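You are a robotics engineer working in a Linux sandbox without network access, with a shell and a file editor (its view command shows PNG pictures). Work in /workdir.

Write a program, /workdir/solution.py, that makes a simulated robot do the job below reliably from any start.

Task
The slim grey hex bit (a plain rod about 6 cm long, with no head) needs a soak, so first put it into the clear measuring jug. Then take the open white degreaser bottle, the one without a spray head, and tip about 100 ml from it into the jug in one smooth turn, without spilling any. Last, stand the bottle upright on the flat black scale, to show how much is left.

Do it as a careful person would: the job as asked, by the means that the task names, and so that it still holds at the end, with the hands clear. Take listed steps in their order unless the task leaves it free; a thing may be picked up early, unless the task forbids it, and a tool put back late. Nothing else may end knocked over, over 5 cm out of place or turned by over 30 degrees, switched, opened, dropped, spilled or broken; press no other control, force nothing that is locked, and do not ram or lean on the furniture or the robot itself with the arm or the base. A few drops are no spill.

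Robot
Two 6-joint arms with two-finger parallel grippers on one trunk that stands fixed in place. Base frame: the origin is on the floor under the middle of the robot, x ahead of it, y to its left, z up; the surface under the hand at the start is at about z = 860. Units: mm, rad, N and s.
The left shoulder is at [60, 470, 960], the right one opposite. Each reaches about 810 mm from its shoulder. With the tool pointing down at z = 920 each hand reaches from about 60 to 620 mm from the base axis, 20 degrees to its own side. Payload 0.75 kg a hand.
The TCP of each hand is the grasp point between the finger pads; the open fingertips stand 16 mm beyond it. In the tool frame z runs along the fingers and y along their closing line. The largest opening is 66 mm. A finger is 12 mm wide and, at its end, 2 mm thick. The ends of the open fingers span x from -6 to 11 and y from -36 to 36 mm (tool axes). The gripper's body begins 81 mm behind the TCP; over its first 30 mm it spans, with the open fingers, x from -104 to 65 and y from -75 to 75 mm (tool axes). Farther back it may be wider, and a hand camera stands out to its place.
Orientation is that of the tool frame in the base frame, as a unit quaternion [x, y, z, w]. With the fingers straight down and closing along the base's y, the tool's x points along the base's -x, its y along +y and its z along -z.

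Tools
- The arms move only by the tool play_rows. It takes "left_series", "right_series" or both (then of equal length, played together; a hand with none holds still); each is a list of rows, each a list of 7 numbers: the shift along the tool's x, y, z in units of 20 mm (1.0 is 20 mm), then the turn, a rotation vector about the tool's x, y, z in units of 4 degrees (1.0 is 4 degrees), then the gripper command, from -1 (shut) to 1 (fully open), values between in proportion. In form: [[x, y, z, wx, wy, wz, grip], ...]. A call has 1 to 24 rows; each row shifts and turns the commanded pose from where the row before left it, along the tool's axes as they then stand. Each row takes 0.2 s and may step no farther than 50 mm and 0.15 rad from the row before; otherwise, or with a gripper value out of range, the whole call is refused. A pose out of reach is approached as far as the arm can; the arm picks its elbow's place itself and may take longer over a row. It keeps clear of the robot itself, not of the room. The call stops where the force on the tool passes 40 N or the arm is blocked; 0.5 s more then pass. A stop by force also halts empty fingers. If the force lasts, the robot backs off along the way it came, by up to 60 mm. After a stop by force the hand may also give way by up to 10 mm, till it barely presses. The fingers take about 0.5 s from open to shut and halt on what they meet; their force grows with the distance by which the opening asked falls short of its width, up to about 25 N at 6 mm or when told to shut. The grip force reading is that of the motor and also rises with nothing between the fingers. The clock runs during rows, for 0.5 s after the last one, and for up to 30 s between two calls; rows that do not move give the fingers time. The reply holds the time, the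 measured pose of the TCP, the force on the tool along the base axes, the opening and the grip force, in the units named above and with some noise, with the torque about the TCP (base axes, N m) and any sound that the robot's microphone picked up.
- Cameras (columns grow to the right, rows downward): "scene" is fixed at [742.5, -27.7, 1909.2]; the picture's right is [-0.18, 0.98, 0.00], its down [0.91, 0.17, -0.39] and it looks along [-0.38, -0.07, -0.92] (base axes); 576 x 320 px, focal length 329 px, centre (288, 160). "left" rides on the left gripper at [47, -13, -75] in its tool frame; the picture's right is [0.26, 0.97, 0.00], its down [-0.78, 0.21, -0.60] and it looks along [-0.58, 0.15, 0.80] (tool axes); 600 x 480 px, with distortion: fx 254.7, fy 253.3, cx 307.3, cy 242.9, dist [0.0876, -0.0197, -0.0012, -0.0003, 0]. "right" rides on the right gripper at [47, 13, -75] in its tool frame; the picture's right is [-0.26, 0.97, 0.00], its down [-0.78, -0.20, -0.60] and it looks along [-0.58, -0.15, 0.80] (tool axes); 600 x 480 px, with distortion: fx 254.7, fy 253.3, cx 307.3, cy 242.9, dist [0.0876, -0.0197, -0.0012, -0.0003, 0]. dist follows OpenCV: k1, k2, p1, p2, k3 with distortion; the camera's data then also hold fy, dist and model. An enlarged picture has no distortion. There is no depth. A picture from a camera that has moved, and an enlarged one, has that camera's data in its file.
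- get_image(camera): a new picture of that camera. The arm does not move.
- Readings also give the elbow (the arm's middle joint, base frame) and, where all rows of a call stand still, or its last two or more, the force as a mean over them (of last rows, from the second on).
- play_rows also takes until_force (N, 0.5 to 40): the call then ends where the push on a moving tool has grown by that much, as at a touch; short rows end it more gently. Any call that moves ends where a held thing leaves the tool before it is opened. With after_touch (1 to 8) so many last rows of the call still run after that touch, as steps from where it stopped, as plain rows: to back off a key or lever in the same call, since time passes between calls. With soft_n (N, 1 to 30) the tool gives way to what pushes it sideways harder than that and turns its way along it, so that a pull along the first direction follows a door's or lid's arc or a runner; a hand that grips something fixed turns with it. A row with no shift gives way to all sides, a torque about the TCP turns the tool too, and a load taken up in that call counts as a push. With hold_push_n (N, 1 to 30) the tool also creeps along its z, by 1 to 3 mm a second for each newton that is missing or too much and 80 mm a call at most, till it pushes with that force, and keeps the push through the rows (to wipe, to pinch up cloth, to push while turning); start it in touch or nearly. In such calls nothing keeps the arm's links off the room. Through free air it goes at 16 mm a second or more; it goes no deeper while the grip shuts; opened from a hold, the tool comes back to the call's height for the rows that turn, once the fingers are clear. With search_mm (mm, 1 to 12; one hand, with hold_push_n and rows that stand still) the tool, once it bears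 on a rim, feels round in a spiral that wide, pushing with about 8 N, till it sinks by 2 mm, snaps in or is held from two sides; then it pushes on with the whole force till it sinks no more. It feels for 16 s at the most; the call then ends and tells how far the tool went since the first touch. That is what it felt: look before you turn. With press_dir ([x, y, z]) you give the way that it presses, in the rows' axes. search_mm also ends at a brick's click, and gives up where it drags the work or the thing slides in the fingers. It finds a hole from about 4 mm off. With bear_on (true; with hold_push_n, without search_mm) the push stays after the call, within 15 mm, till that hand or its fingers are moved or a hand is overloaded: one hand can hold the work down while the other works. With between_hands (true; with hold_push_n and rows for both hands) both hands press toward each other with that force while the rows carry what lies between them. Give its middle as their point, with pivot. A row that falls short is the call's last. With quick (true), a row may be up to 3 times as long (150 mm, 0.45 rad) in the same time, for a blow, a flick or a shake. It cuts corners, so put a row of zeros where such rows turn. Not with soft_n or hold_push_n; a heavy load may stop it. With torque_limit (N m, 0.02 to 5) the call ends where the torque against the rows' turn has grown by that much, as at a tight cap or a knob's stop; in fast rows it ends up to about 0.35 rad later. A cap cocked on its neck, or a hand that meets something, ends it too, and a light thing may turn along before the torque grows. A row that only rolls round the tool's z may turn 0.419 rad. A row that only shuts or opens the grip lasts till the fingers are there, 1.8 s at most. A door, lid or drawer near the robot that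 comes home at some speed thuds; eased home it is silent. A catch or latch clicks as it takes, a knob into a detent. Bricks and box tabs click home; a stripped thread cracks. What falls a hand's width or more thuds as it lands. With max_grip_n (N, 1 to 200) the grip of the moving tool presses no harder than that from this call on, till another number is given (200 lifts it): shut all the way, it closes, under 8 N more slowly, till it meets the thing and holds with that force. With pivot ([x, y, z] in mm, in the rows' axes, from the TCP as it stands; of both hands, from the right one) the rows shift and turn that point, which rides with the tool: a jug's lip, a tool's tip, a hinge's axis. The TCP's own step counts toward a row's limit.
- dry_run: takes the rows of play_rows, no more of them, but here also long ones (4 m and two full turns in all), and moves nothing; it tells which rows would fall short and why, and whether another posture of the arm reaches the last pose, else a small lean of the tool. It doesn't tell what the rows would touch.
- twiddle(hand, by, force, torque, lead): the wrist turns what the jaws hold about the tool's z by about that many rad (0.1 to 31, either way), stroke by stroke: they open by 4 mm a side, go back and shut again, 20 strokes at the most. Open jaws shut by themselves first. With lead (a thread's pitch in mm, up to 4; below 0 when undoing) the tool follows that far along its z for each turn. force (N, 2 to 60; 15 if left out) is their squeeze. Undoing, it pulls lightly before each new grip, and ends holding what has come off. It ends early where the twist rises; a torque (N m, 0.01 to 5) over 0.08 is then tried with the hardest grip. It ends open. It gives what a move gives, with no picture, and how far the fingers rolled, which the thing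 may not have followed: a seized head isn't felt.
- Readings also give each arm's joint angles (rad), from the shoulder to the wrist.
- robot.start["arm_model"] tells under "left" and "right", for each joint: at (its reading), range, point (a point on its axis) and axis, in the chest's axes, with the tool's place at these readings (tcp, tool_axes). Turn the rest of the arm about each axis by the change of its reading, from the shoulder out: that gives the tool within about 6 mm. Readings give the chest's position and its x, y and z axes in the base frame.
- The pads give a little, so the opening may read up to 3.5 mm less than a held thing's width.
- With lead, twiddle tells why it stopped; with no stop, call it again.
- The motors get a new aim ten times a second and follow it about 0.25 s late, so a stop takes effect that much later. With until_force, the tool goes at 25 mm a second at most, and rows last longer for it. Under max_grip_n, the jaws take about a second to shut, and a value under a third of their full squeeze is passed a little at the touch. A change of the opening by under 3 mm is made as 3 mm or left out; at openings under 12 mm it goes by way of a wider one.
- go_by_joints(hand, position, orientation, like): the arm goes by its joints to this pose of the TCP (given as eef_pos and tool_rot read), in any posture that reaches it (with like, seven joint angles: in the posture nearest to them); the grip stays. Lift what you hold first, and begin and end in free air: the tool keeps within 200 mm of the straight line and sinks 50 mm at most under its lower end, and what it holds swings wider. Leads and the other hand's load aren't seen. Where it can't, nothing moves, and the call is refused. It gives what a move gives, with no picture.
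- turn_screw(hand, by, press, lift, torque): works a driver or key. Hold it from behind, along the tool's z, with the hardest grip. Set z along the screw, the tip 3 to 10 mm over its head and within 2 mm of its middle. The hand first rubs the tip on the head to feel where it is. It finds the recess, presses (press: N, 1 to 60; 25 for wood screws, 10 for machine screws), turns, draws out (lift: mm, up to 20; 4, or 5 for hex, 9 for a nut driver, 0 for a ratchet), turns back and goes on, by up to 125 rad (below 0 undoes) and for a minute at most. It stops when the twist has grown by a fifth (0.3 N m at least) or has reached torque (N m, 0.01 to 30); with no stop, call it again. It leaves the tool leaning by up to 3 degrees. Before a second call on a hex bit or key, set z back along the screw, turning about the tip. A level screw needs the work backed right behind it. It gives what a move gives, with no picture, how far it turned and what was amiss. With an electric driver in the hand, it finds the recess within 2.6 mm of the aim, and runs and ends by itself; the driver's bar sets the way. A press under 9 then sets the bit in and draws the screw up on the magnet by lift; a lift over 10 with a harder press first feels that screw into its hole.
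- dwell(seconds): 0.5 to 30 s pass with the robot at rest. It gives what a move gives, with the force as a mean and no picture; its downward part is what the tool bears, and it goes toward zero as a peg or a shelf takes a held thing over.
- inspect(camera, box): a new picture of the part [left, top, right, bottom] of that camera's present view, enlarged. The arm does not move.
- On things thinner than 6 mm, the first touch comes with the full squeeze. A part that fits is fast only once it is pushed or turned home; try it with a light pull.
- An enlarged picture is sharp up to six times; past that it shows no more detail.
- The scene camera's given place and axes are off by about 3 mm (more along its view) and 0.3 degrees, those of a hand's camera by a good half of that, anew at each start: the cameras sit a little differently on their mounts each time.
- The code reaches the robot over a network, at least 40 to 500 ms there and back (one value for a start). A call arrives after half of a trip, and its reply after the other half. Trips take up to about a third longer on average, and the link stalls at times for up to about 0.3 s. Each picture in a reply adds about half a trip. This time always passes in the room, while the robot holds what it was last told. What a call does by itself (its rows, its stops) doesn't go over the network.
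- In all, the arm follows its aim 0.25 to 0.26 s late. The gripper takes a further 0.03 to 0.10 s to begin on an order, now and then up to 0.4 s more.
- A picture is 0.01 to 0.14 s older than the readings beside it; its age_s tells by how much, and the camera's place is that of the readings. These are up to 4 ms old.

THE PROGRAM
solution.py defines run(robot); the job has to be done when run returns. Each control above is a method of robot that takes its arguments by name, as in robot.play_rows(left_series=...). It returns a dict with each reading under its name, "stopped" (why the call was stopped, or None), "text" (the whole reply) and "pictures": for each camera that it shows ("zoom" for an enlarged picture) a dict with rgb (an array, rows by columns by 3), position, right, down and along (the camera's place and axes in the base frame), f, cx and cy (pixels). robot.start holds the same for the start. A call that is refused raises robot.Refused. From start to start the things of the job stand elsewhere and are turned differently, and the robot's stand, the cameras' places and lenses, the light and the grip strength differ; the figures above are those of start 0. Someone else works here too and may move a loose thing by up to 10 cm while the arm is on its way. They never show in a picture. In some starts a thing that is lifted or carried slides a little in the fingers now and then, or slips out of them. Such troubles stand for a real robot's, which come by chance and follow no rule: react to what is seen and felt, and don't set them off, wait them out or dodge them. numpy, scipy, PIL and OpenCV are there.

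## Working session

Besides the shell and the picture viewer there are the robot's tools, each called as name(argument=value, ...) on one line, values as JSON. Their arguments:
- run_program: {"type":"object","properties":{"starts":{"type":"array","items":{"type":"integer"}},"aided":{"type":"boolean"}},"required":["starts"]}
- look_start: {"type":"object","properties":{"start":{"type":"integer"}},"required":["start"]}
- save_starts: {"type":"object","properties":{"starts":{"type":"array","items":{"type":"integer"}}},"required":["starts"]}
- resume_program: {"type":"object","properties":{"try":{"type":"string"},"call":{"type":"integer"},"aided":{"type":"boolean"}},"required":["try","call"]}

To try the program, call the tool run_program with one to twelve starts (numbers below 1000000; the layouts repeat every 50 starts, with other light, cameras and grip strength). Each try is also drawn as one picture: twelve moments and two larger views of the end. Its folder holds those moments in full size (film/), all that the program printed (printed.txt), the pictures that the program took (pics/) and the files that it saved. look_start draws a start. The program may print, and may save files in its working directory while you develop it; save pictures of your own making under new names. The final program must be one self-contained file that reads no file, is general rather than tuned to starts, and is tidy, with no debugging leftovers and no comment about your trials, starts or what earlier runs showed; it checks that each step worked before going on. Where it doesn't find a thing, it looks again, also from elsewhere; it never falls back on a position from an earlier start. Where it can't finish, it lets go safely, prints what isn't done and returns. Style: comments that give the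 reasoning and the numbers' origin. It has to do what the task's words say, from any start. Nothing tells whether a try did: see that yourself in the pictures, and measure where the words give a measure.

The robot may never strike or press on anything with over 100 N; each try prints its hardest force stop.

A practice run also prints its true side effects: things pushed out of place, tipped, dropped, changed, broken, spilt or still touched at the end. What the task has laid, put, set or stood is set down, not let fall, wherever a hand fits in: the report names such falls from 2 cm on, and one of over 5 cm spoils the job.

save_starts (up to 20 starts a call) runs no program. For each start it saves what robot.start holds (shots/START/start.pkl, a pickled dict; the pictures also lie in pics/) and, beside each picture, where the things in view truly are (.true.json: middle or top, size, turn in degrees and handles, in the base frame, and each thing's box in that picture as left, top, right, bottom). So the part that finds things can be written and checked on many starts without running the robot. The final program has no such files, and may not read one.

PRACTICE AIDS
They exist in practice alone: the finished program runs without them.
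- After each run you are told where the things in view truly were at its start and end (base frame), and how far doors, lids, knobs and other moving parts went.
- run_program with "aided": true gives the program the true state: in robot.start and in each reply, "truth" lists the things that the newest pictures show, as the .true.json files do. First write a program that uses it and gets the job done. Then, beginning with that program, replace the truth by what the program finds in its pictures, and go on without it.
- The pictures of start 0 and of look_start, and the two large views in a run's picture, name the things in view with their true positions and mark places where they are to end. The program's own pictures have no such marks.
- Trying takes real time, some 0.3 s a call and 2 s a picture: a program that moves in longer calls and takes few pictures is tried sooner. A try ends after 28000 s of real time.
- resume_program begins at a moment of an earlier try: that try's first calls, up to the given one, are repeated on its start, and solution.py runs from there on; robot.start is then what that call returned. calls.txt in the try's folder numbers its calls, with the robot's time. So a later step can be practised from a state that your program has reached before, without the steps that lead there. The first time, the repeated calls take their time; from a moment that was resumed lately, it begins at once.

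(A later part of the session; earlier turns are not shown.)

```bash
cd /workdir && wc -l src/*.py && cat src/e_job.py
```

```text
    90 src/a_head.py
   543 src/b_vision.py
   120 src/b_zliquid.py
   214 src/c_arm.py
   367 src/d_room.py
   664 src/e_job.py
    23 src/f_run.py
  2021 total


# -------------------------------------------------------------------------------------- the job

OUTLINES = {"jug": jug_outline, "bottle": bottle_outline}
WANTED, TOLERANCE = 100.0, 25.0  # ml
LAST_FLOW = 12.0  # ml/s as the jug gets its share: slow enough to time, and a degree less still leaves a stream
CUT_OFF = 0.3  # s for which the stream runs on after the order to turn back has arrived
SAG = np.radians(0.6)  # by which the soft wrist falls short of a tilt, with the bottle held out
MENISCUS = 10.0  # ml by which a pool at rest reads too high, as its edge climbs up to 2.5 mm up the wall
ATTEMPTS = 15  # each slip and each moved thing costs one


def free_of_fingers(view, arm):
    points = finger_points(arm.gap)
    points = points[points[:, 2] > -45]  # the part in front of the hand's camera
    return uncovered(view, *(place(arm.pose, points[points[:, 1] * side > 0]) for side in (1, -1)))


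def camera_error(view, arm):
    """How far a hand's camera sits from its given place, by where the fingers show in it; or None."""
    fits = [fit_edges(view, lambda eye: finger_outline(arm.gap), shifted(arm.pose, arm.pose.axes @ [x, y, 0]),
                      (2, 2, 2, 0, 0, 0), reach=2) for x, y in itertools.product((0, -2, 2), repeat=2)]
    fingers, share = max(fits, key=lambda fit: fit[1])
    NOTE("mount", (arm.pose.at - fingers.at) @ fingers.axes, share)
    return (arm.pose.at - fingers.at) @ fingers.axes if share > 0.6 else None


class Job:
    def __init__(self, robot):
        self.robot = robot
        self.arms = [Arm(robot, "left"), Arm(robot, "right")]
        self.scene = View(robot.start["pictures"]["scene"])
        self.map = None
        self.things = {}  # where each thing last stood
        self.last_miss = np.zeros(3)  # where a hand last looked for one of them in vain
        self.holding = None  # the name of the thing that a hand holds now
        self.grip = None  # and the grip on it
        self.hold = None  # for the bottle, the kind of grip as well
        self.bit_was_over_jug = self.bit_is_in = False
        self.first_fill = self.fill = None  # ml in the bottle at the outset and now, if known
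        self.regrips = 0
        self.poured = 0.0  # ml in the jug
        self.bottle_was_set_on_pan = self.bottle_is_weighed = False

    def work(self):
        """Does whatever is still to do, from a fresh look at the bench."""
        self.survey()
        for arm in self.arms:
            self.calibrate(arm)
        if not self.bit_is_in:
            self.put_bit_in_jug()
        if self.poured < WANTED - TOLERANCE and self.fill is None:
            # After a pour that seemed short, the bottle's own level decides whether to add more.
            self.fill = self.measure_fill()
            self.first_fill = self.first_fill or self.fill
            self.poured = max(self.first_fill - self.fill, 0)
        if self.poured < WANTED - TOLERANCE:
            self.pour()
        self.stand_bottle_on_scale()

    def undone(self):
        steps = {"the bit is not in the jug": self.bit_is_in,
                 f"the jug holds about {self.poured:.0f} ml": abs(self.poured - WANTED) <= TOLERANCE,
                 "the bottle is not on the scale": self.bottle_is_weighed}
        return [words for words, done in steps.items() if not done]

    # ---- looking

    def zoom(self, camera, box):
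        return self.robot.inspect(camera=camera, box=box)["pictures"]["zoom"]

    def scene_zoom(self, point, radius):
        return View(self.zoom("scene", self.scene.box_round(point, radius)))

    def hand_zoom(self, arm, view, point, radius):
        return arm.view(self.zoom(arm.side, view.box_round(point, radius)))

    def look(self, arm):
        """A picture from a hand, which also corrects where the hand is believed to be."""
        picture = self.robot.get_image(camera=arm.side)["pictures"][arm.side]
        if arm.mount is None:
            arm.mount = camera_error(arm.view(picture), arm)
        view = arm.view(picture)
        found = self.map.locate(view, 0.4 if arm.sightings else 1.0)
        NOTE("look", arm.side, *((found[0], np.degrees(turn_of(found[1]))) if found else ("NOT LOCATED",)))
        LOOK(self, arm, view, found)
        if found is not None:
            shift, rotation = found
            pose = arm.pose
            arm.sighted_at(Pose(view.at + shift + rotation @ (pose.at - view.at), rotation @ pose.axes))
        return arm.view(picture)

    def overview(self):
        """The work area through the scene camera's zoom, with the arms out of the way."""
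        for arm in self.arms:
            self.park(arm)
        whole = View(self.robot.get_image(camera="scene")["pictures"]["scene"])
        wanted, size = whole.project(Sheet(*WORK_AREA, 30).points()), whole.size // 3 + [10, 6]
        corners = itertools.product(*(np.linspace(0, end, 3).astype(int) for end in whole.size - size))
        return stitch(whole, [View(self.zoom("scene", [*map(int, corner), *map(int, corner + size)]))
                              for corner in corners
                              if np.all((wanted > corner) & (wanted < corner + size), -1).sum() > 5])

    def survey(self):
        """Maps the bench and finds the things; the hands look for what the scene camera misses."""
        overview = self.overview()
        self.map = BenchMap(overview)
        seek_bit = not self.bit_is_in and self.holding != "bit"
        missing = self.find_all(overview, ["bit"] * seek_bit + ["jug", "scale", "bottle"])
        for heading, arm in itertools.product((0.75, 1.15, 0.4), self.arms):
            if missing:
                missing = self.find_all(self.look_from_above(arm, heading), missing)
                self.park(arm)
        if missing == ["bit"] and self.bit_was_over_jug:
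            self.bit_is_in = True  # against the jug's wall it is hard to make out, and it lies nowhere else
        elif missing:
            raise Trouble("could not find the " + " or the ".join(missing))
        elif seek_bit:
            self.bit_is_in = self.is_in_jug(self.things["bit"])

    def find(self, name, view, area):
        if name == "bottle":
            return find_bottle(view, area, self.things.get("scale"))
        return {"bit": find_bit, "jug": find_jug, "scale": find_scale}[name](view, area)

    def find_all(self, view, names):
        """Notes the named things that the view shows, and returns the other names."""
        missing = []
        for name in names:
            pose = self.find(name, view, WORK_AREA)
            if pose is None:
                missing.append(name)
            else:
                self.things[name] = pose
        return missing

    def is_in_jug(self, bit):
        return bit is not None and norm(bit.at - self.things["jug"].at) < JUG_BASE

    def look_from_above(self, arm, heading, posture=LOOKING_DOWN):
        """A look at the bench from above everything on it, turned inward by the heading."""
        self.travel(arm, (posture + [heading, 0, 0, 0, 0, 0]) * (MIRROR if arm.side == "left" else 1))
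        return self.look(arm)

    def calibrate(self, arm):
        """Before a hand goes near anything. It takes two unlike postures to tell the joints' errors
        from the shoulder's; for the second the tool is level, as it is for the bottle."""
        for heading, posture in itertools.product((0.8, 1.1, 0.55), (LOOKING_DOWN, LOOKING_AHEAD)):
            if len(arm.sightings) < 2:
                self.look_from_above(arm, heading, posture)
        self.park(arm)
        if len(arm.sightings) < 2:
            raise Trouble(f"the {arm.side} hand's camera does not recognise the bench")

    def still_there(self, name, view, free=None):
        """Whether the view shows the thing; it is trouble if it shows it in a new place."""
        known = self.things[name]
        CHECK(name, view, known)
        if name == "bit":
            seen = find_bit(view, area_round(known, 60), least=0.45)  # in its old place, less proof will do
        else:
            seen = known if shows_in_place(view, known, OUTLINES[name], free) else None
        seen = seen or self.find(name, view, area_round(known, 170))
        if seen is not None and norm((seen.at - known.at)[:2]) > 10:
            self.things[name] = seen
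            raise Trouble(f"the {name} is no longer where it was")
        return seen is not None

    def seen_from_above(self, name):
        return self.still_there(name, self.scene_zoom(self.things[name].at + 70 * UP, 200))

    def check_tall_things(self, but=None):
        for name in OUTLINES:
            if name not in (but, self.holding):
                self.seen_from_above(name)

    def require(self, name, seen):
        """No hand closes in on a thing unseen, unless it was missed there before and the survey
        found it in that very place: then the hand merely hides it."""
        if not seen:
            before, self.last_miss = self.last_miss, self.things[name].at
            if norm(self.last_miss - before) > 5:
                raise Trouble(f"the {name} is not to be seen")

    def confirm(self, name, arm):
        """The hand's last look before it closes in on a thing; that and the tall things must be unmoved."""
        view = self.look(arm)
        self.check_tall_things(but=name)
        self.require(name, self.still_there(name, view, free_of_fingers(view, arm)) or self.seen_from_above(name))
        return view

    # ---- moving

    def other(self, arm):
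        return self.arms[1 - self.arms.index(arm)]

    def obstacles(self, arm, but=()):
        """All that an arm has to avoid while the other is parked, but the named things and the one in hand."""
        found = [balls_obstacle(*arm_balls(self.other(arm), PARKED, finger_points(FULL_GAP)))]
        for name, shape in (("jug", jug_obstacle), ("bottle", bottle_obstacle), ("scale", far_side_obstacle)):
            if name in self.things and name not in but and name != self.holding:
                found.append(shape(self.things[name]))
        return found

    def plan(self, search):
        """What a search finds; if it finds nothing, it is repeated with ever less room to spare."""
        for caution in (1.0, 0.6, 0.3, 0.1):
            for arm in self.arms:
                arm.caution = caution
            if (found := search()) is not None:
                NOTE("caution", caution)
                return found
        return None

    def load(self, arm):
        """Points on the fingers and on what they hold, in tool axes."""
        if self.holding is None or self.grip.arm is not arm:
            return finger_points(arm.gap)
        return {"bit": bit_load, "bottle": bottle_load}[self.holding](self.grip.held)

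    def travel(self, arm, goal):
        """A free move. A hand that has not yet been located stays over all that can stand here."""
        arm.back_out()
        other = self.other(arm)
        obstacles = [balls_obstacle(*arm_balls(other, other.joints, self.load(other))), *self.obstacles(arm)[1:],
                     floor_obstacle(CLUTTER - 20 if arm.sightings else BOTTLE_HEIGHT)]
        path = free_way(arm, arm.joints, goal, self.load(arm), obstacles)
        if path is None:
            raise Trouble(f"the {arm.side} arm finds no free way")
        # On the way down among the tall things, a look while none of them can have been moved into reach.
        halt = np.argmax(norm(arm.tool(path).at - arm.tool(goal).at) < 130)
        if halt > 5 and clearance(arm, goal, self.load(arm), [floor_obstacle(BOTTLE_HEIGHT)]) < 0:
            arm.follow(path[:halt + 1], 30)
            self.check_tall_things()
            path = path[halt:]
        arm.follow(path, 30)

    def park(self, arm):
        if np.abs(PARKED - arm.joints).max() > 0.15:
            self.travel(arm, PARKED)

    def recover(self):
        """After trouble: finds out what is still held, stands the bottle down and frees the hands."""
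        if self.holding:
            self.grip.arm.grip(0)
            if not HELD_GAPS[self.holding][0] < self.grip.arm.gap < HELD_GAPS[self.holding][1]:
                self.holding = None
        if self.holding == "bottle":
            self.park(self.other(self.grip.arm))
            self.stand_bottle_aside(self.held_pose().at)
        for arm in self.arms:
            if self.holding and self.grip.arm is arm:
                arm.back_out()
            else:
                arm.grip(min(arm.gap + 12, FULL_GAP))
                arm.back_out()
                arm.grip(FULL_GAP)

    def let_go(self):
        """The end of a job that could not be finished: nothing stays in the hands."""
        self.recover()
        if self.holding == "bit":
            self.put_bit_back()
        for arm in self.arms:
            self.park(arm)

    def check_held(self):
        low, high = HELD_GAPS[self.holding]
        if not low < self.grip.arm.gap < high:
            lost, self.holding = self.holding, None
            raise Trouble(f"the {lost} is not in the fingers")

    # ---- the bit

    def into_jug(self, grip):
        return way_into_jug(grip, self.things["jug"], self.obstacles(grip.arm, but=["jug"]))

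    def put_bit_in_jug(self):
        path = self.take_bit() if self.holding is None else self.plan(lambda: self.into_jug(self.grip))
        if path is None:
            self.put_bit_back()
            raise Trouble("the hand that has the bit no longer reaches into the jug")
        arm, jug = self.grip.arm, self.things["jug"]
        self.travel(arm, path[0])
        self.confirm("jug", arm)
        arm.way_out = arm.tool(path[0])
        arm.line_to(arm.way_out, within=3)
        self.check_held()
        self.bit_was_over_jug = True
        arm.line_to(arm.tool(path[-1]), step=10)
        self.check_held()
        arm.grip(22)
        self.holding = None
        arm.back_out()
        arm.grip(FULL_GAP)
        close = self.hand_zoom(arm, self.look(arm), jug.at, 70)
        self.park(arm)
        self.bit_is_in = self.is_in_jug(find_bit(close, area_round(jug, 75), least=0.4))
        if not self.bit_is_in:
            raise Trouble("the bit is not to be seen in the jug")

    def bit_way(self):
        """The best grip on the bit that has a way into the jug, and that way; or None."""
        options = [option for arm in self.arms for option in bit_grips(arm, self.things["bit"], self.obstacles(arm))]
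        for _, grip in sorted(options, key=lambda option: -option[0]):
            if (onward := self.into_jug(grip)) is not None:
                return grip, onward
        return None

    def take_bit(self):
        """Takes the bit and gives the way on into the jug."""
        grip, onward = self.plan(self.bit_way) or (None, None)
        if grip is None:
            away = (self.things["bottle"].at - self.things["bit"].at) * [1, 1, 0]
            if norm(away) < 110:  # the bottle stands in the hand's way
< truncated lines 325-390 >
...e(usable, 2 * np.minimum(room, 65) - norm(points - near), -np.inf)
        return [points[cell] for cell in sheet.peaks(merit, 60, 30) if usable[cell]]

    def trips_to(self, goals):
        """One trip to one of the goals, or else two with a change of hold on a free spot; or None."""
        starts = self.starts()
        if trip := self.trip(starts, goals):
            return [trip]
        for spot in self.free_spots(np.mean([self.things[name].at for name in ("jug", "bottle")], 0)):
            stands = self.stands(spot, self.holds())
            if (onward := self.trip(stands, goals)) and (trip := self.trip(starts, stands)):
                return [trip, onward]
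        return None

    def bring_bottle(self, goals):
        """Carries the bottle to one of the goals that a function lists, and gives that one."""
        trips = self.plan(lambda: self.trips_to(goals()))
        if trips is None:
            raise Trouble("no way is found for the bottle")
        for trip in trips[:-1]:
            self.make(trip)
            self.set_down(trip.goal.pose)
        self.make(trips[-1])
        return trips[-1].goal

    def stand_bottle_aside(self, near):
        holds = [self.hold] if self.holding else self.holds()
        goals = lambda: [goal for spot in self.free_spots(near) for goal in self.stands(spot, holds)]
        self.set_down(self.bring_bottle(goals).pose)

    def make(self, trip):
        if self.holding is None:
            self.take_bottle(trip.goal.hold, trip.start)
        arm = self.grip.arm
        self.move_bottle(Pose(trip.route.at[0], trip.route.axes[0]))
        self.check_tall_things()
        arm.follow(arm.solve(tool_for(trip.route, self.grip.held)), 14)
        self.check_bottle_held()

    def measure_bottle(self, arm, view, guess):
        """The bottle's pose, tilt included, as a hand's camera sees it."""
        close, fits = self.hand_zoom(arm, view, guess.at + 150 * guess.axes[:, 2], 55), []
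        for slide in (0, 5, 10):  # down through the fingers
            bottle, share = shifted(guess, -slide * guess.axes[:, 2]), 0.0
            for picture, reach in ((view, 6), (close, 2.5)):
                bottle, share = fit_edges(picture, bottle_outline, bottle, (5, 5, 5, 0.05, 0.05, 0), reach,
                                          hinge=FLANGE_HEIGHT, free=free_of_fingers(picture, arm))
            fits.append((bottle, share))
            if share > 0.85 or self.holding != "bottle":
                break
        bottle, share = max(fits, key=lambda fit: fit[1])
        NOTE("bottle fit", bottle.at + 179 * bottle.axes[:, 2] - guess.at - 179 * guess.axes[:, 2], np.degrees(bottle.axes[:2, 2]), [f[1] for f in fits])
        if share < 0.6:
            raise Trouble(f"the bottle is not where the {arm.side} hand expects it")
        return bottle

    def take_bottle(self, hold, bottle):
        arm, held = hold.arm, neck_hold(hold)
        NOTE("take bottle", arm.side, np.degrees(swing_of(arm, bottle)), hold.pitch, bottle.at)
        outside = drawn_back(tool_for(bottle, held))
        self.park(self.other(arm))
        self.travel(arm, arm.solve(outside))
        self.confirm("bottle", arm)
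        arm.way_out = outside
        # Each look from nearer corrects the last; the pads have only 1.5 mm to spare up and down.
        for back, within in ((45, 3), (20, 1.5), (0, 1.0)):
            arm.line_to(drawn_back(tool_for(bottle, held), back), step=10, within=within)
            arm.ease()
            seen = self.measure_bottle(arm, self.look(arm), bottle)
            bottle = shifted(bottle, seen.at - bottle.at + NECK_GRIP_HEIGHT * (seen.axes[:, 2] - UP))
        for _ in range(3):
            miss = tool_for(bottle, held).at - arm.pose.at
            NOTE("neck miss", miss)
            if abs(miss[2]) < 0.9 and norm(miss) < 1.8:
                break
            arm.line_to(tool_for(bottle, held), within=0.8)
            arm.ease()
        arm.grip(2 * NECK_RADIUS + 12)  # shutting in two steps lets the pads meet the neck slowly
        arm.grip(0)
        NOTE("neck gap", arm.gap, arm.reading("grasp_force"))
        self.grip, self.hold, self.holding = Grip(arm, None, held), hold, "bottle"
        self.check_held()
        arm.way_out = None
        self.move_bottle(shifted(bottle, 14 * UP), within=5)
        self.check_bottle_held()
        if self.neck_in_tool()[0] < NECK_IN_TOOL[0] - 6:  # less than 9 mm of the neck is left between the pads
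            self.set_down(bottle)
            raise Trouble("the bottle has slid in the fingers")

    def neck_in_tool(self):
        return place(self.grip.held, NECK_GRIP_HEIGHT * UP[None])[0]

    def held_pose(self):
        tool = self.grip.arm.pose
        return Pose(tool.at + tool.axes @ self.grip.held.at, tool.axes @ self.grip.held.axes)

    def move_bottle(self, pose, **options):
        self.grip.arm.line_to(tool_for(pose, self.grip.held), **{"step": 10, **options})

    def check_bottle_held(self):
        """Sees how the bottle hangs in the fingers now."""
        self.check_held()
        arm = self.grip.arm
        view = self.look(arm)
        self.grip = self.grip._replace(held=relative(self.measure_bottle(arm, view, self.held_pose()), arm.pose))
        NOTE("held", relative(arm.pose, self.held_pose()).at, self.held_pose().at, arm.gap)
        TRUTH(self, "held")

    def set_down(self, bottle):
        """Lowers the bottle into that pose, lets go and draws the hand back."""
        arm = self.grip.arm
        if bottle.at[2] > BENCH:
            self.check_scale_under_hand()
        self.move_bottle(shifted(bottle, 16 * UP), within=2.5)
        # The soft joints turn a few mm too low into a light push. The foot is down when it stays behind.
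        for depth in (6, 11, 16):
            self.move_bottle(shifted(bottle, -depth * UP), step=4, pressing=True)
            NOTE("down", depth, self.held_pose().at - bottle.at, arm.reading("force"))
            if self.held_pose().at[2] > bottle.at[2] - depth + 3.5:
                break
        TRUTH(self, "down")
        arm.ease()
        arm.grip(2 * NECK_RADIUS + 8)
        self.things["bottle"], self.holding = bottle, None
        arm.way_out = shifted(drawn_back(arm.pose), 12 * UP)
        arm.grip(FULL_GAP)
        arm.back_out()

    # ---- the pour

    def measure_fill(self):
        """Looks in through the mouth. The steeper look shows the wall up to 105 mm, the flatter one above."""
        bottle = self.things["bottle"]
        mouth = bottle.at + BOTTLE_HEIGHT * UP
        for arm, (aside, height) in itertools.product(sorted(self.arms, key=lambda arm: norm(arm.shoulder - mouth)),
                                                      ((40, 125), (52, 105))):
            eyes = mouth + aside * level(np.arange(6) * np.pi / 3) + height * UP
            for joints in viewpoints(arm, eyes, mouth, self.obstacles(arm))[:1]:
                self.park(self.other(arm))
                self.travel(arm, joints)
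                view = self.confirm("bottle", arm)
                seen = self.measure_bottle(arm, view, bottle)
                fill = read_fill(self.hand_zoom(arm, view, mouth, 20), seen)
                DUMP("fill", self, seen)
                if fill is not None:
                    return fill
        raise Trouble("the degreaser's level is not to be seen in the bottle")

    def pour_goals(self):
        """Where a pour can begin that the other hand can watch. Best are those with a level tool; then
        those from which the same hold goes on to the scale, with room to spare and a short way."""
        jug, options = self.things["jug"], []
        posts = {arm: watch_posts(arm, jug, self.obstacles(arm, but=["bottle"])) for arm in self.arms}
        pan_goals = self.pan_goals()
        for hold in self.holds():
            arm, watcher = hold.arm, self.other(hold.arm)
            for gap, pour, path in pours(hold, jug, self.obstacles(arm, but=["bottle"])):
                sweep = balls_obstacle(*arm_balls(arm, path[::2], bottle_load(neck_hold(hold))))
                goal = Goal(hold, pouring(pour, 0.0), pour, post_for(pour, sweep, watcher, posts[watcher]))
                if goal.post is not None:
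                    cost = norm(goal.pose.at - self.things["bottle"].at) / 40 - min(gap, 20)
                    options.append(((hold.pitch, self.trip([goal], pan_goals) is None, cost), goal))
        return [goal for _, goal in sorted(options, key=lambda option: option[0])]

    def pour(self):
        hold, start, pour, post = self.bring_bottle(self.pour_goals)
        watcher = self.other(hold.arm)
        NOTE("pour", hold.arm.side, np.degrees(pour.heading), pour.side, self.fill)
        self.travel(watcher, post)
        watcher.ease()
        view = self.look(watcher)
        free = free_of_fingers(view, watcher)
        jug, _ = fit_edges(view, jug_outline, pour.jug, (3, 3, 3, 0.01, 0.01, 0.02), hinge=70, free=free)
        NOTE("watch", view.at - jug.at, jug.at - pour.jug.at, _)
        box = view.box_round(jug.at + 15 * UP, 62)
        gauge = lambda: read_jug(watcher.view(self.zoom(watcher.side, box)), jug)
        period = self.time_of(gauge)
        DUMP("empty", self, jug, view)
        self.check_grip_for_pouring()
        self.move_bottle(start, within=3)
        self.require("jug", self.seen_from_above("jug") or shows_in_place(view, pour.jug, jug_outline, free))
        self.tip(pour, gauge, period)
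        self.park(watcher)
        if self.poured < WANTED - TOLERANCE:
            raise Trouble("too little has run into the jug")

    def check_grip_for_pouring(self):
        """Off the flat of the pads the neck would roll, and a pad beyond the lip would catch the
        stream. Each fresh grip makes it likelier that the measure is off, so it is allowed more."""
        self.check_bottle_held()
        up, _, out = self.neck_in_tool()
        NOTE("neck off", up - NECK_IN_TOOL[0], out, self.grip.arm.gap)
        if max(NECK_IN_TOOL[0] - 2.6 - up, PAD_FLAT[0] - out, out - PAD_FLAT[1]) > 0.6 * self.regrips:
            self.regrips += 1
            raise Trouble("the bottle has slid in the fingers")

    def turn_bottle(self, pour, tilts):
        """Turns the bottle through the tilts, one a row, and gives the tilt that it truly comes to."""
        arm = self.grip.arm
        arm.step_through(arm.solve(tool_for(pouring(pour, tilts), self.grip.held)))
        NOTE("tilt", np.degrees(tilts[-1]), np.degrees(tilt_of(self.held_pose())),
             place(self.held_pose(), BOTTLE_HEIGHT * UP[None])[0] - place(pouring(pour, tilts[-1]), BOTTLE_HEIGHT * UP[None])[0])
        return tilt_of(self.held_pose())

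    def time_of(self, look):
        """How long a look takes. Only moves tell the time: a dwell lasts 0.5 s more than is asked,
        and its round trip is two thirds of a picture's."""
        start = self.robot.dwell(seconds=0.5)["t"]
        for _ in range(6):
            look()
        return (self.robot.dwell(seconds=0.5)["t"] - start - 1) / (6 + 2 / 3)

    def tip(self, pour, gauge, lag):
        """One turn of the bottle up to the tilt that its fill calls for, and back when the jug has its
        share. The stream is reckoned up to the moment at which the next order will reach the robot."""
        stream, self.fill = Stream(self.fill, self.poured), None
        rest = 0.25 + 2 / 3 * lag  # after the hand has come to a stand: the call's end, and a round trip
        try:
            tilt = self.turn_bottle(pour, (stream.tilt_for(WANTED, LAST_FLOW) + SAG) * TIP_SHARES)
            stream.run(tilt * np.r_[0, TIP_SHARES], 0.2 * len(TIP_SHARES))
            stream.run([tilt], rest)
            for _ in range(int(20 / lag)):
                self.poured, flow = stream.estimate()
                due = (WANTED - self.poured) / max(flow, 2) - CUT_OFF
                NOTE("estimate", self.poured, flow, due, lag)
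                if due < lag:
                    time.sleep(max(due, 0))
                    break
                if due > 2.7 and tilt < STEEPEST - 0.02:  # the stream would thin out and break: the turn goes on
                    before, tilt = tilt, self.turn_bottle(pour, tilt + np.array([0.005, 0.01, 0.015]))
                    stream.run([before, before, tilt, tilt], 0.85 + rest)
                stream.note(reading := gauge())
                stream.run([tilt], lag)
                NOTE("volume", reading)
                DUMP("pour", self)
                TRUTH(self, "tipped")
        finally:
            self.turn_bottle(pour, tilt_of(self.held_pose()) * BACK_SHARES)
        self.poured = max(gauge() - MENISCUS, 0)
        NOTE("poured", self.poured)
        DUMP("pour", self)

    # ---- the scale

    def pan(self):
        scale = self.things["scale"]
        return scale.at + PAN_AHEAD * scale.axes[:, 0] * np.sign(scale.axes[0, 0]) + SCALE_TOP * UP

    def pan_goals(self):
        """The pan's middle; at the end of an arm's reach 20 mm nearer, or at need 30."""
        goals = []
        for hold in self.holds():
            back = (hold.arm.shoulder - self.pan()) * [1, 1, 0]
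            nearer = np.clip(norm(back) - 680, 0, 32 - 12 * hold.arm.caution)
            goals += self.stands(self.pan() + nearer * unit(back), [hold])
        return goals

    def check_scale_under_hand(self):
        """Hand and bottle hide part of the scale, but had it been moved, wood would show in its place."""
        scale = self.things["scale"]
        view, sheet = self.scene_zoom(scale.at, 200), Sheet(*area_round(scale, 190), 1)
        rgb, valid = sheet.lay(view, view.rgb, SCALE_TOP)
        bottle = place(self.held_pose(), BOTTLE_SKIN)  # its white flank takes on the wood's colour
        valid &= sheet.lay(view, uncovered(view, bottle), SCALE_TOP)[0] > 0.9
        inside = np.all(np.abs((sheet.points() - scale.at) @ scale.axes)[..., :2] < SCALE_HALF - 5, -1)
        bared = (wood_mask(rgb, valid, wood_tone(view)) & inside).sum()
        NOTE("scale bared", bared)
        if bared > 600:  # mm2: a shift of about a centimetre
            raise Trouble("the scale is no longer where it was")

    def stands_on_pan(self, bottle):
        """The pan is 140 mm square or more, so within 38 mm of its middle all of the foot is on it."""
        return bottle is not None and np.all(np.abs((bottle.at - self.pan()) @ self.things["scale"].axes) < [38, 38, 9])

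    def stand_bottle_on_scale(self):
        if not (self.bottle_was_set_on_pan and self.stands_on_pan(self.things["bottle"])):
            self.set_down(self.bring_bottle(self.pan_goals).pose)
            self.bottle_was_set_on_pan = True
            self.park(self.grip.arm)
        view = self.scene_zoom(self.pan() + 70 * UP, 200)
        if not self.stands_on_pan(self.find("bottle", view, area_round(self.things["scale"], 200))):
            raise Trouble("the bottle is not to be seen on the scale")
        self.bottle_is_weighed = True
```

```bash
cd /workdir && sed -n 318,395p src/e_job.py
```

```text
            raise Trouble("no hand can bring the bit to the jug")
        arm = grip.arm
        above, down = arm.tool(grip.path[0]), arm.tool(grip.path[-1])
        NOTE("bit grip", arm.side, down.axes[:, 2], down.axes[:, 0])
        self.travel(arm, grip.path[0])
        self.confirm("bit", arm)
        arm.grip(BIT_OPENING)
        arm.way_out = above
        arm.line_to(above, within=3)
        arm.line_to(shifted(down, 12 * UP), step=12, within=1.5)
        # The joints are soft: aiming 2 mm into the bench just rests the fingertips on it.
        arm.line_to(shifted(down, -2 * UP), step=4, pressing=True)
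        arm.grip(0)
        NOTE("bit gap", arm.gap, arm.pose.at - down.at, arm.reading("force"))
        self.grip, self.holding = grip, "bit"
        arm.line_to(shifted(down, 12 * UP))
        arm.back_out()
        self.check_held()
        return onward

    def put_bit_back(self):
        arm, path, _ = self.grip
        self.travel(arm, path[0])
        arm.way_out = arm.pose
        arm.line_to(arm.tool(path[-1]), step=8, pressing=True)
        self.holding = None
        self.recover()

    # ---- handling the bottle

    def holds(self):
        """Every way to hold the bottle; a level tool is best, as it keeps the pads flat on the neck."""
        return [Hold(arm, sign, pitch) for pitch in (0.0, 0.2) for arm in self.arms for sign in (1, -1)]

    def stands(self, foot, holds):
        """The goals at which one of the holds has the bottle standing on that spot."""
        return [Goal(hold, pose) for hold in holds
                for pose in standing_poses(hold, foot, self.obstacles(hold.arm, but=["bottle"]))]

    def trip(self, starts, goals):
        """The way from one of the starts to the first of the goals that has one; or None."""
        for goal, start in itertools.product(goals, starts):
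            if start.hold == goal.hold:
                obstacles = self.obstacles(goal.hold.arm, but=["bottle"])
                route = carry_route(goal.hold, start.pose, goal.pose, obstacles, self.map.near_edge)
                if route is not None:
                    return Trip(goal, start.pose, route)
        return None

    def starts(self):
        """How a trip can begin, as things are now."""
        if self.holding == "bottle":
            return [Goal(self.hold, self.held_pose())]
        return self.stands(self.things["bottle"].at, self.holds())

    def free_spots(self, near):
        """Spots of bare bench with room for the bottle; near and roomy ones first."""
        sheet, bare = self.map.sheet, self.map.wood.copy()
        for name, radius in (("bit", 45), ("bottle", 50)):  # they leave their places
            if name in self.things:
                bare |= norm(sheet.xy - self.things[name].at[:2]) < radius
        room = cv2.distanceTransform(bare.astype(np.uint8), cv2.DIST_L2, 5) * sheet.step
        points = sheet.points()
        usable = (room > BOTTLE_RADIUS + 6) & (jug_obstacle(self.things["jug"])(points + 100 * UP) > BOTTLE_RADIUS + 25)
        merit = np.where(usable, 2 * np.minimum(room, 65) - norm(points - near), -np.inf)
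        return [points[cell] for cell in sheet.peaks(merit, 60, 30) if usable[cell]]

    def trips_to(self, goals):
        """One trip to one of the goals, or else two with a change of hold on a free spot; or None."""
        starts = self.starts()
        if trip := self.trip(starts, goals):
            return [trip]
        for spot in self.free_spots(np.mean([self.things[name].at for name in ("jug", "bottle")], 0)):
            stands = self.stands(spot, self.holds())
            if (onward := self.trip(stands, goals)) and (trip := self.trip(starts, stands)):
                return [trip, onward]
        return None
```

```bash
cd /workdir && cat src/a_head.py src/f_run.py && sed -n 1,330p src/b_vision.py
```

```text
"""Put the hex bit into the jug, pour 100 ml of degreaser on it, stand the bottle on the scale.

The robot surveys the bench, lowers the bit into the jug and looks into the bottle to see how full
it is. One hand then takes the bottle by the neck and tips it, while the other hand's camera reads
the level in the jug. Each step is checked; after any trouble the bench is surveyed afresh, and
what is left to do is taken up from there.

Units: mm, ml, s, and rad unless a name or comment says degrees. Places are in the base frame as
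the fixed scene camera sees it. The joint readings miss the true hand by degrees, so each hand is
located in that same frame by matching the wood grain in its own picture with a map of the bench.
"""
import copy
import itertools
import time
from collections import namedtuple

import cv2
import numpy as np
from scipy.interpolate import RegularGridInterpolator
from scipy.ndimage import correlate1d, gaussian_filter1d
from scipy.optimize import least_squares
from scipy.spatial import cKDTree
from scipy.spatial.transform import Rotation

BENCH = 860.0  # height of the bench top, from the robot's description
UP = np.array([0.0, 0.0, 1.0])

# A place and the three axes (columns) of a thing or a tool; both may carry leading array axes.
Pose = namedtuple("Pose", "at axes")


class Trouble(Exception):
    """A step did not work out; the job looks again and repeats it."""


def norm(v):
    return np.linalg.norm(v, axis=-1)


def unit(v):
    return v / (norm(v)[..., None] + 1e-12)


def turn(vector):
    """The rotation matrices of rotation vectors."""
    vector = np.asarray(vector, float)
    return Rotation.from_rotvec(vector.reshape(-1, 3)).as_matrix().reshape(vector.shape + (3,))


def turn_of(matrix):
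    """The rotation vectors of rotation matrices."""
    return Rotation.from_matrix(matrix.reshape(-1, 3, 3)).as_rotvec().reshape(matrix.shape[:-1])


def about(axis, angle):
    """Rotations about the x (0), y (1) or z (2) axis."""
    return turn(np.multiply.outer(angle, np.eye(3)[axis]))


def place(pose, points):
    """Points given in a pose's own axes, in the base frame."""
    return np.asarray(pose.at)[..., None, :] + points @ np.swapaxes(pose.axes, -1, -2)


def relative(pose, frame):
    return Pose((pose.at - frame.at) @ frame.axes, frame.axes.T @ pose.axes)


def shifted(pose, shift):
    return Pose(pose.at + shift, pose.axes)


def standing(x, y, heading=0.0):
    """The pose of a thing that rests on the bench."""
    return Pose(np.array([x, y, BENCH]), about(2, heading))


def heading_of(vector):
    return np.arctan2(vector[..., 1], vector[..., 0])


def tilt_of(pose):
    return np.arctan2(norm(pose.axes[:2, 2]), pose.axes[2, 2])


def level(heading):
    """The level unit vector with that heading."""
    return np.stack([np.cos(heading), np.sin(heading), np.zeros(np.shape(heading))], -1)




def run(robot):
    job = Job(robot)
    # An odd picture can upset a fit, and that too is a reason to look again rather than to give up.
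    mishaps = Trouble, robot.Refused, ValueError, ArithmeticError, LookupError, cv2.error
    for attempt in range(ATTEMPTS):
        try:
            if attempt:
                job.recover()
            job.work()
            break
        except mishaps as mishap:
            print(f"Attempt {attempt + 1}: {mishap}")
            NOTE("TROUBLE", repr(mishap))
    else:
        try:
            job.let_go()
        except mishaps as mishap:
            print(f"While letting go: {mishap}")
    undone = job.undone()
    print("Not done: " + "; ".join(undone) if undone else f"Done, with about {job.poured:.0f} ml in the jug.")
    FINISH(job)
# ------------------------------------------------------------------------------------- pictures

class View:
    """A picture together with the camera that took it."""

    def __init__(self, picture):
        self.rgb = np.ascontiguousarray(picture["rgb"])
        self.at = np.array(picture["position"], float)
        u, _, vt = np.linalg.svd(np.c_[picture["right"], picture["down"], picture["along"]])
        self.axes = u @ vt  # the given axes are rounded, so not quite at right angles
        self.focal = np.array([picture["f"], picture.get("fy") or picture["f"]], float)
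        self.centre = np.array([picture["cx"], picture["cy"]]) - 0.5  # pixel corner to pixel middle
        self.lens = None if picture.get("dist") is None else np.array(picture["dist"], float)

    @property
    def size(self):
        return np.array(self.rgb.shape[1::-1])

    def project(self, points):
        d = (np.asarray(points, float) - self.at) @ self.axes
        depth = np.maximum(d[..., 2], 1e-3)
        x, y = d[..., 0] / depth, d[..., 1] / depth
        if self.lens is not None:
            k1, k2, p1, p2, _ = self.lens
            r2 = np.minimum(x * x + y * y, 3.0)  # the polynomial folds back outside the picture
            gain = 1 + k1 * r2 + k2 * r2 * r2
            x, y = (x * gain + 2 * p1 * x * y + p2 * (r2 + 2 * x * x),
                    y * gain + p1 * (r2 + 2 * y * y) + 2 * p2 * x * y)
        return np.stack([x, y], -1) * self.focal + self.centre

    def rays(self, pixels):
        xy = (np.reshape(pixels, (-1, 2)) - self.centre) / self.focal
        if self.lens is not None:
            xy = cv2.undistortPoints(xy[:, None], np.eye(3), self.lens)[:, 0]
        return unit(np.c_[xy, np.ones(len(xy))] @ self.axes.T).reshape(np.shape(pixels)[:-1] + (3,))

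    def shows(self, pixels, margin=1, free=None):
        """Which pixels lie in the picture; free, if given, is a mask of its uncovered part."""
        inside = np.all((pixels > margin) & (pixels < self.size - 1 - margin), -1)
        return inside if free is None else inside & (sample(free, pixels) > 0.9)

    def moved(self, shift, rotation):
        """The same picture, as taken from a camera that is shifted and turned by so much."""
        other = copy.copy(self)
        other.at, other.axes = self.at + shift, rotation @ self.axes
        return other

    def box_round(self, point, radius):
        """A box for the zoom, of the picture's own shape, that holds a ball round the point."""
        half = radius * self.focal[1] / norm(point - self.at) * self.size / self.size[1]
        half = np.clip(half, self.size / 12, self.size / 2)  # a zoom is sharp up to six times
        middle = np.clip(self.project(point), half, self.size - half)
        return [int(round(v)) for v in np.r_[middle - half, middle + half]]


def sample(image, pixels):
    """The image's values between its pixels; remap takes no side over 32767, hence the folding."""
    flat = np.asarray(pixels, np.float32).reshape(-1, 2)
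    folded = np.r_[flat, np.zeros((-len(flat) % 1024, 2), np.float32)].reshape(-1, 1024, 2)
    values = cv2.remap(image, folded, None, cv2.INTER_LINEAR, borderMode=cv2.BORDER_REPLICATE)
    return values.reshape((-1,) + image.shape[2:])[:len(flat)].reshape(np.shape(pixels)[:-1] + image.shape[2:])


def blur(image, sigma):
    return cv2.GaussianBlur(image.astype(np.float32), (0, 0), sigma)


def tones(rgb, sigma):
    """Lightness, warmth (red over blue) and greenness, as logarithms: light and colour cast then
    only add a constant to each."""
    red, green, blue = np.moveaxis(np.log(blur(rgb, sigma) + 6), -1, 0)
    return np.dstack([(red + green + blue) / 3, red - blue, green - (red + blue) / 2])


def uncovered(view, *bodies):
    """1 where none of the bodies, each given by points on it, covers the picture."""
    free = np.ones(view.rgb.shape[:2], np.float32)
    for points in bodies:
        cv2.fillConvexPoly(free, cv2.convexHull(np.clip(view.project(points), -9000, 9000).astype(np.int32)), 0)
    return free


def edge_tones(rgb, sigma):
    """Tones weighed for finding edges: colour tells things apart where shading does not."""
    return tones(rgb, sigma) * np.float32([0.55, 1.4, 2.3])


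def stitch(whole, tiles, gain=3):
    """One enlarged picture from a camera's overlapping zooms."""
    big = copy.copy(whole)
    big.focal, big.centre = whole.focal * gain, (whole.centre + 0.5) * gain - 0.5
    coarse = cv2.resize(whole.rgb, None, fx=gain, fy=gain, interpolation=cv2.INTER_CUBIC).astype(np.float32)
    total, weight = 1e-3 * coarse, np.full(coarse.shape[:2] + (1,), 1e-3, np.float32)
    size = total.shape[1::-1]
    for tile in tiles:
        scale = big.focal / tile.focal
        warp = np.c_[np.diag(scale), big.centre - scale * tile.centre]
        ramps = [np.clip(np.minimum(np.arange(n), np.arange(n)[::-1]) / 30, 0, 1) for n in tile.size[::-1]]
        fade = cv2.warpAffine(np.outer(*ramps).astype(np.float32), warp, size)[..., None]
        part = fade * cv2.warpAffine(tile.rgb, warp, size, flags=cv2.INTER_CUBIC, borderMode=cv2.BORDER_REPLICATE)
        total += part * (fade * coarse).sum((0, 1)) / part.sum((0, 1))  # each zoom has its own exposure
        weight += fade
    big.rgb = np.clip(total / weight, 0, 255).astype(np.uint8)
    return big


class Sheet:
    """A level grid onto which pictures are laid flat: rows run along x, columns along y."""

    def __init__(self, low, high, step):
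        self.low, self.step = np.array(low, float), step
        self.xy = np.stack(np.meshgrid(*(np.arange(a, b, step) for a, b in zip(low, high)), indexing="ij"), -1)

    def points(self, height=0.0):
        return np.dstack([self.xy, np.full(self.xy.shape[:2], BENCH + height)])

    def lay(self, view, image, height=0.0):
        """The image on the plane that far over the bench, and which cells it covers."""
        pixels = view.project(self.points(height))
        return sample(image, pixels), view.shows(pixels)

    def read(self, image, points):
        return sample(image, ((points[..., :2] - self.low) / self.step)[..., ::-1])

    def peaks(self, score, count, apart):
        """The best places, each so far from the better ones, as (row, column) pairs."""
        score = score.copy()
        for _ in range(count):
            cell = np.unravel_index(score.argmax(), score.shape)
            yield cell
            score[norm(self.xy - self.xy[cell]) < apart] = -np.inf


BENCH_AREA = (150, -640), (910, 640)  # what the hands' cameras can cover
WORK_AREA = (180, -520), (800, 480)  # where a hand could take or leave a thing


# ------------------------------------------------------------------- the bench as the reference

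def wood_tone(view):
    """The tones of the bench top: the commonest colour where the picture looks down on it. Warm
    colours count for more, as under a warm lamp even grey things are a little warm."""
    rays = view.rays(np.dstack(np.meshgrid(*(np.arange(0, n, 6) for n in view.size))))
    ahead = view.at[0] + rays[..., 0] * (BENCH - view.at[2]) / np.minimum(rays[..., 2], -0.3)
    tone = tones(view.rgb[::6, ::6], 0.5)[(rays[..., 2] < -0.3) & (ahead > WORK_AREA[0][0])]
    warm = tone[(tone[:, 1] > 0.12) & (tone[:, 0] > 3.2)]
    if len(warm) < 20:
        return np.full(3, 9.0)  # like nothing in any picture
    counts, edges = np.histogram(warm[:, 1], np.arange(0.12, 1.3, 0.02), weights=warm[:, 1])
    commonest = edges[np.convolve(counts, np.hanning(9), "same").argmax()] + 0.01
    return np.median(warm[np.abs(warm[:, 1] - commonest) < 0.1], axis=0)


def wood_mask(rgb, valid, wood):
    """Where bare bench shows; the limits span its planks, stains and soft shadows."""
    mask = valid & np.all(np.abs(tones(rgb, 1.2) - wood) < [0.6, 0.16, 0.06], -1)
    mask = cv2.morphologyEx(mask.astype(np.uint8), cv2.MORPH_CLOSE, np.ones((3, 3), np.uint8))
    return cv2.erode(mask, np.ones((7, 7), np.uint8)) > 0


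def grain(lightness, mask, fine, wide):
    """The wood's pattern between two scales, with nothing from outside the mask."""
    mask = mask.astype(np.float32)
    sharp, smooth = (blur(lightness * mask, s) / (blur(mask, s) + 1e-4) for s in (fine, wide))
    return np.clip(sharp - smooth, -0.1, 0.1) * mask


class BenchMap:
    """The bench top from above, made from the scene camera's stitched zooms."""

    PATCH = 12  # half a patch in cells of 2 mm: wider than a plank, yet hardly bent by 6 degrees

    def __init__(self, view):
        fine = Sheet(*BENCH_AREA, 1)
        rgb, valid = fine.lay(view, view.rgb)
        wood = wood_mask(rgb, valid, wood_tone(view))
        self.sheet = Sheet(*BENCH_AREA, 2)
        self.wood = wood[::2, ::2]
        self.near_edge = self.sheet.xy[np.argmax(self.wood.mean(1) > 0.15), 0, 0]  # its x
        self.score = 0  # DEV
        self.grain = np.ascontiguousarray(grain(tones(rgb, 0.3)[..., 0], wood, 2, 14)[::2, ::2])

    def locate(self, view, doubt):
        """The shift and rotation that put a hand's camera where it truly is, or None.

        doubt scales the search: 1 covers the 6 degrees and the millimetres that readings miss by."""
        pixels = np.dstack(np.meshgrid(*(np.arange(2, n, 4) for n in view.size)))
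        steep = (view.rays(pixels)[..., 2] < -0.3).astype(np.uint8)  # flatter rays smear the grain
        wood = wood_mask(view.rgb, cv2.resize(steep, tuple(view.size)) > 0, wood_tone(view))
        image = np.dstack([tones(view.rgb, 0.6)[..., 0], wood.astype(np.float32)])
        spread = np.array([8, 8, 8, 0.04, 0.04, 0.04])
        shift, rotation, score = np.zeros(3), np.eye(3), 0.0
        for reach, scale in ((int(30 * doubt), doubt), (6, 0.2)):
            guess = view.moved(shift, rotation)
            patches = self._match_patches(guess, image, reach)
            if patches is None:
                return None
            step, score = self._best_step(guess, *patches, spread * scale)
            shift, rotation = shift + step[:3], turn(step[3:]) @ rotation
        self.score = score  # DEV
        # The score is a mean squared correlation: about 0.1 by chance, 0.3 to 0.8 when in place.
        return (shift, rotation) if score > 0.22 else None

    def _match_patches(self, view, image, reach):
        """For each patch of bare wood: its place, its weight and how well it fits at each offset."""
        flat, valid = self.sheet.lay(view, image)
        mask = (valid & (flat[..., 1] > 0.99)).astype(np.float32)
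        pattern = grain(flat[..., 0], mask, 1, 7)
        padded = np.pad(self.grain, reach)
        half, found = self.PATCH, []
        for i, j in itertools.product(*(range(half, n - half, half) for n in mask.shape)):
            own = np.s_[i - half:i + half, j - half:j + half]
            cover = mask[own].mean()
            if cover < 0.4 or self.wood[own].mean() < 0.1:
                continue
            around = padded[i - half:i + half + 2 * reach, j - half:j + half + 2 * reach]
            energy = np.maximum(cv2.matchTemplate(around ** 2, mask[own], cv2.TM_CCORR), 0) + 0.03
            fit = cv2.matchTemplate(around, pattern[own], cv2.TM_CCORR)
            fit /= np.sqrt(energy * ((pattern[own] ** 2).sum() + 0.01))
            found.append((np.r_[self.sheet.xy[i, j], BENCH], cover, np.maximum(fit, 0) ** 2))
        found = sorted(found, key=lambda patch: norm(patch[0] - view.at) / patch[1])[:400]  # near and whole ones
        return [np.array(column) for column in zip(*found)] if len(found) >= 20 else None

    def _best_step(self, view, places, weights, fits, spread):
        """The camera's step that suits all patches best. Grain repeats, so there are many false
        peaks: a population of random steps is bred rather than one of them improved."""
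        rays = places - view.at
        weights = weights * np.clip(-unit(rays)[:, 2] / 0.6, 0, 1) ** 2
        width = fits.shape[1]
        stack = fits.reshape(-1, width).astype(np.float32)

        def scores(steps):
            turned = rays @ np.swapaxes(turn(steps[:, 3:]), 1, 2)
            eyes = view.at + steps[:, None, :3]
            hits = eyes + turned * ((BENCH - eyes[..., 2:]) / np.minimum(turned[..., 2:], -1))
            cells = (hits - places)[..., :2] / self.sheet.step + width // 2
            within = np.all((cells >= 0) & (cells <= width - 1), -1)
            cells[..., 0] += np.arange(len(places)) * width
            return (sample(stack, cells[..., ::-1]) * within) @ weights - 0.02 * ((steps / spread) ** 2).sum(1)

        random = np.random.default_rng(0)
        steps = random.normal(size=(int(100 * width), 6)) * spread
        values = scores(steps)
        for generation in range(25):
            kept = np.argsort(-values)[:max(40, 5 * width - 20 * generation)]
            a, b, c = steps[kept][random.integers(len(kept), size=(3, 600))]
            bred = a + (b - c) * random.uniform(0.1, 0.8, (600, 1)) + random.normal(size=(600, 6)) * spread / 100
            steps, values = np.r_[steps[kept], bred], np.r_[values[kept], scores(bred)]
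        return steps[values.argmax()], values.max() / weights.sum()


# ------------------------------------------------------------------------- shapes of the things
# All sizes were measured on the things in enlarged pictures. Origins lie on the surface under them.

BIT_LENGTH, BIT_THICKNESS = 60.0, 10.0  # along its own x
SCALE_HALF, SCALE_TOP, PAN_AHEAD = np.array([108.0, 83.0]), 18.0, 18.0  # the display takes the near end
JUG_HEIGHT, JUG_RIM, JUG_BASE, JUG_FLOOR = 145.0, 59.0, 48.5, 4.0  # the handle is along its own x
JUG_HANDLE_END, JUG_HANDLE_HALF, JUG_SPOUT_END = 101.0, 11.0, 71.0
BOTTLE_HEIGHT, BOTTLE_RADIUS, NECK_RADIUS, MOUTH_RADIUS = 188.0, 35.0, 14.0, 12.6
FLANGE_HEIGHT, FLANGE_RADIUS = 171.0, 16.9  # a green ring, 2 mm thick, at the foot of the neck
BOTTLE_PROFILE = np.array([(0, 31), (2, 34), (6, 35), (127, 35), (131, 34.6), (135, 33.4),
                           (166, 14.8), (169, 14), (188, 14)], float).T  # heights, radii


def bottle_radius(height):
    return np.interp(height, *BOTTLE_PROFILE, left=0, right=0)


def ring(radius, height, count):
    """Points and tangents of a level circle."""
    angles = np.arange(count) * 2 * np.pi / count
    return radius * level(angles) + height * UP, level(angles + np.pi / 2)


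def stroke(start, end, count):
    """Points and tangents of a straight edge."""
    points = np.linspace(start, end, count).astype(float)
    return points, np.tile(unit(points[-1] - points[0]), (count, 1))


def joined(parts):
    return tuple(np.concatenate(column) for column in zip(*parts))


def flanks(eye, heights, radii, slopes):
    """Where the sight lines from the eye graze an upright round body, on both sides."""
    cosine = (radii + slopes * (eye[2] - heights)) / max(norm(eye[:2]), 1e-3)
    real = np.abs(cosine) < 1
    parts = []
    for side in (1, -1):
        outward = level(heading_of(eye) + side * np.arccos(cosine[real]))
        parts.append((radii[real, None] * outward + heights[real, None] * UP, slopes[real, None] * outward + UP))
    return parts


def bottle_outline(eye):
    """The bottle's edges that show from the eye, in its own axes."""
    heights = np.r_[10:126:4, 136:166:2.5, 175:187:2]
    slopes = bottle_radius(heights + 0.5) - bottle_radius(heights - 0.5)
    parts = flanks(eye, heights, bottle_radius(heights), slopes)
    outward, tangents = ring(1, 0, 40)
    for low, high in ((127, 135), (0.2, 6)):  # the rounded shoulder and foot, seen end on
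        heights = np.linspace(low, high, 17)
        radii = bottle_radius(heights)
        skin = outward[:, None] * radii[:, None] + heights[:, None] * UP
        facing = ((outward[:, None] - np.gradient(radii, heights)[:, None] * UP) * (eye - skin)).sum(-1)
        grazed = facing[:, 1:] * facing[:, :-1] < 0
        parts.append((skin[np.arange(40), grazed.argmax(1)][grazed.any(1)], tangents[grazed.any(1)]))
    near = outward @ unit(eye * [1, 1, 0])
    parts.append((FLANGE_RADIUS * outward + (FLANGE_HEIGHT - 0.8 * np.sign(near))[:, None] * UP, tangents))
    parts.append(((NECK_RADIUS * outward + (FLANGE_HEIGHT + 0.9) * UP)[near > 0.3], tangents[near > 0.3]))
    parts.append(((NECK_RADIUS * outward + BOTTLE_HEIGHT * UP)[near < 0], tangents[near < 0]))
    parts.append(ring(MOUTH_RADIUS + 0.1, BOTTLE_HEIGHT, 30))
    points, tangents = joined(parts)
    sight = points[:, None] + unit(eye - points)[:, None] * np.r_[2:30:2, 30:200:6][:, None]
    hidden = np.any(norm(sight[..., :2]) < bottle_radius(sight[..., 2]) - 1, axis=1)
    return points[~hidden], tangents[~hidden]


def jug_outline(eye):
    """Rim with spout, base, flanks and handle top of the jug; being clear, it hides none of them."""
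    angles = np.linspace(-np.pi, np.pi, 90, endpoint=False)
    radii = JUG_RIM + (JUG_SPOUT_END - JUG_RIM) * np.exp(-((np.pi - np.abs(angles)) / 0.35) ** 2)
    rim = radii[:, None] * level(angles) + (JUG_HEIGHT - 1) * UP
    heights = np.arange(10.0, 110, 8)
    slopes = np.full(len(heights), (JUG_RIM - JUG_BASE) / JUG_HEIGHT)
    handle = [stroke((63, y, 130), (90, y, 128), 8) for y in (JUG_HANDLE_HALF, -JUG_HANDLE_HALF)]
    return joined([(rim, np.roll(rim, -1, 0) - np.roll(rim, 1, 0)), ring(JUG_BASE, 2, 40), *handle,
                   *flanks(eye, heights, JUG_BASE + slopes * heights, slopes)])
```

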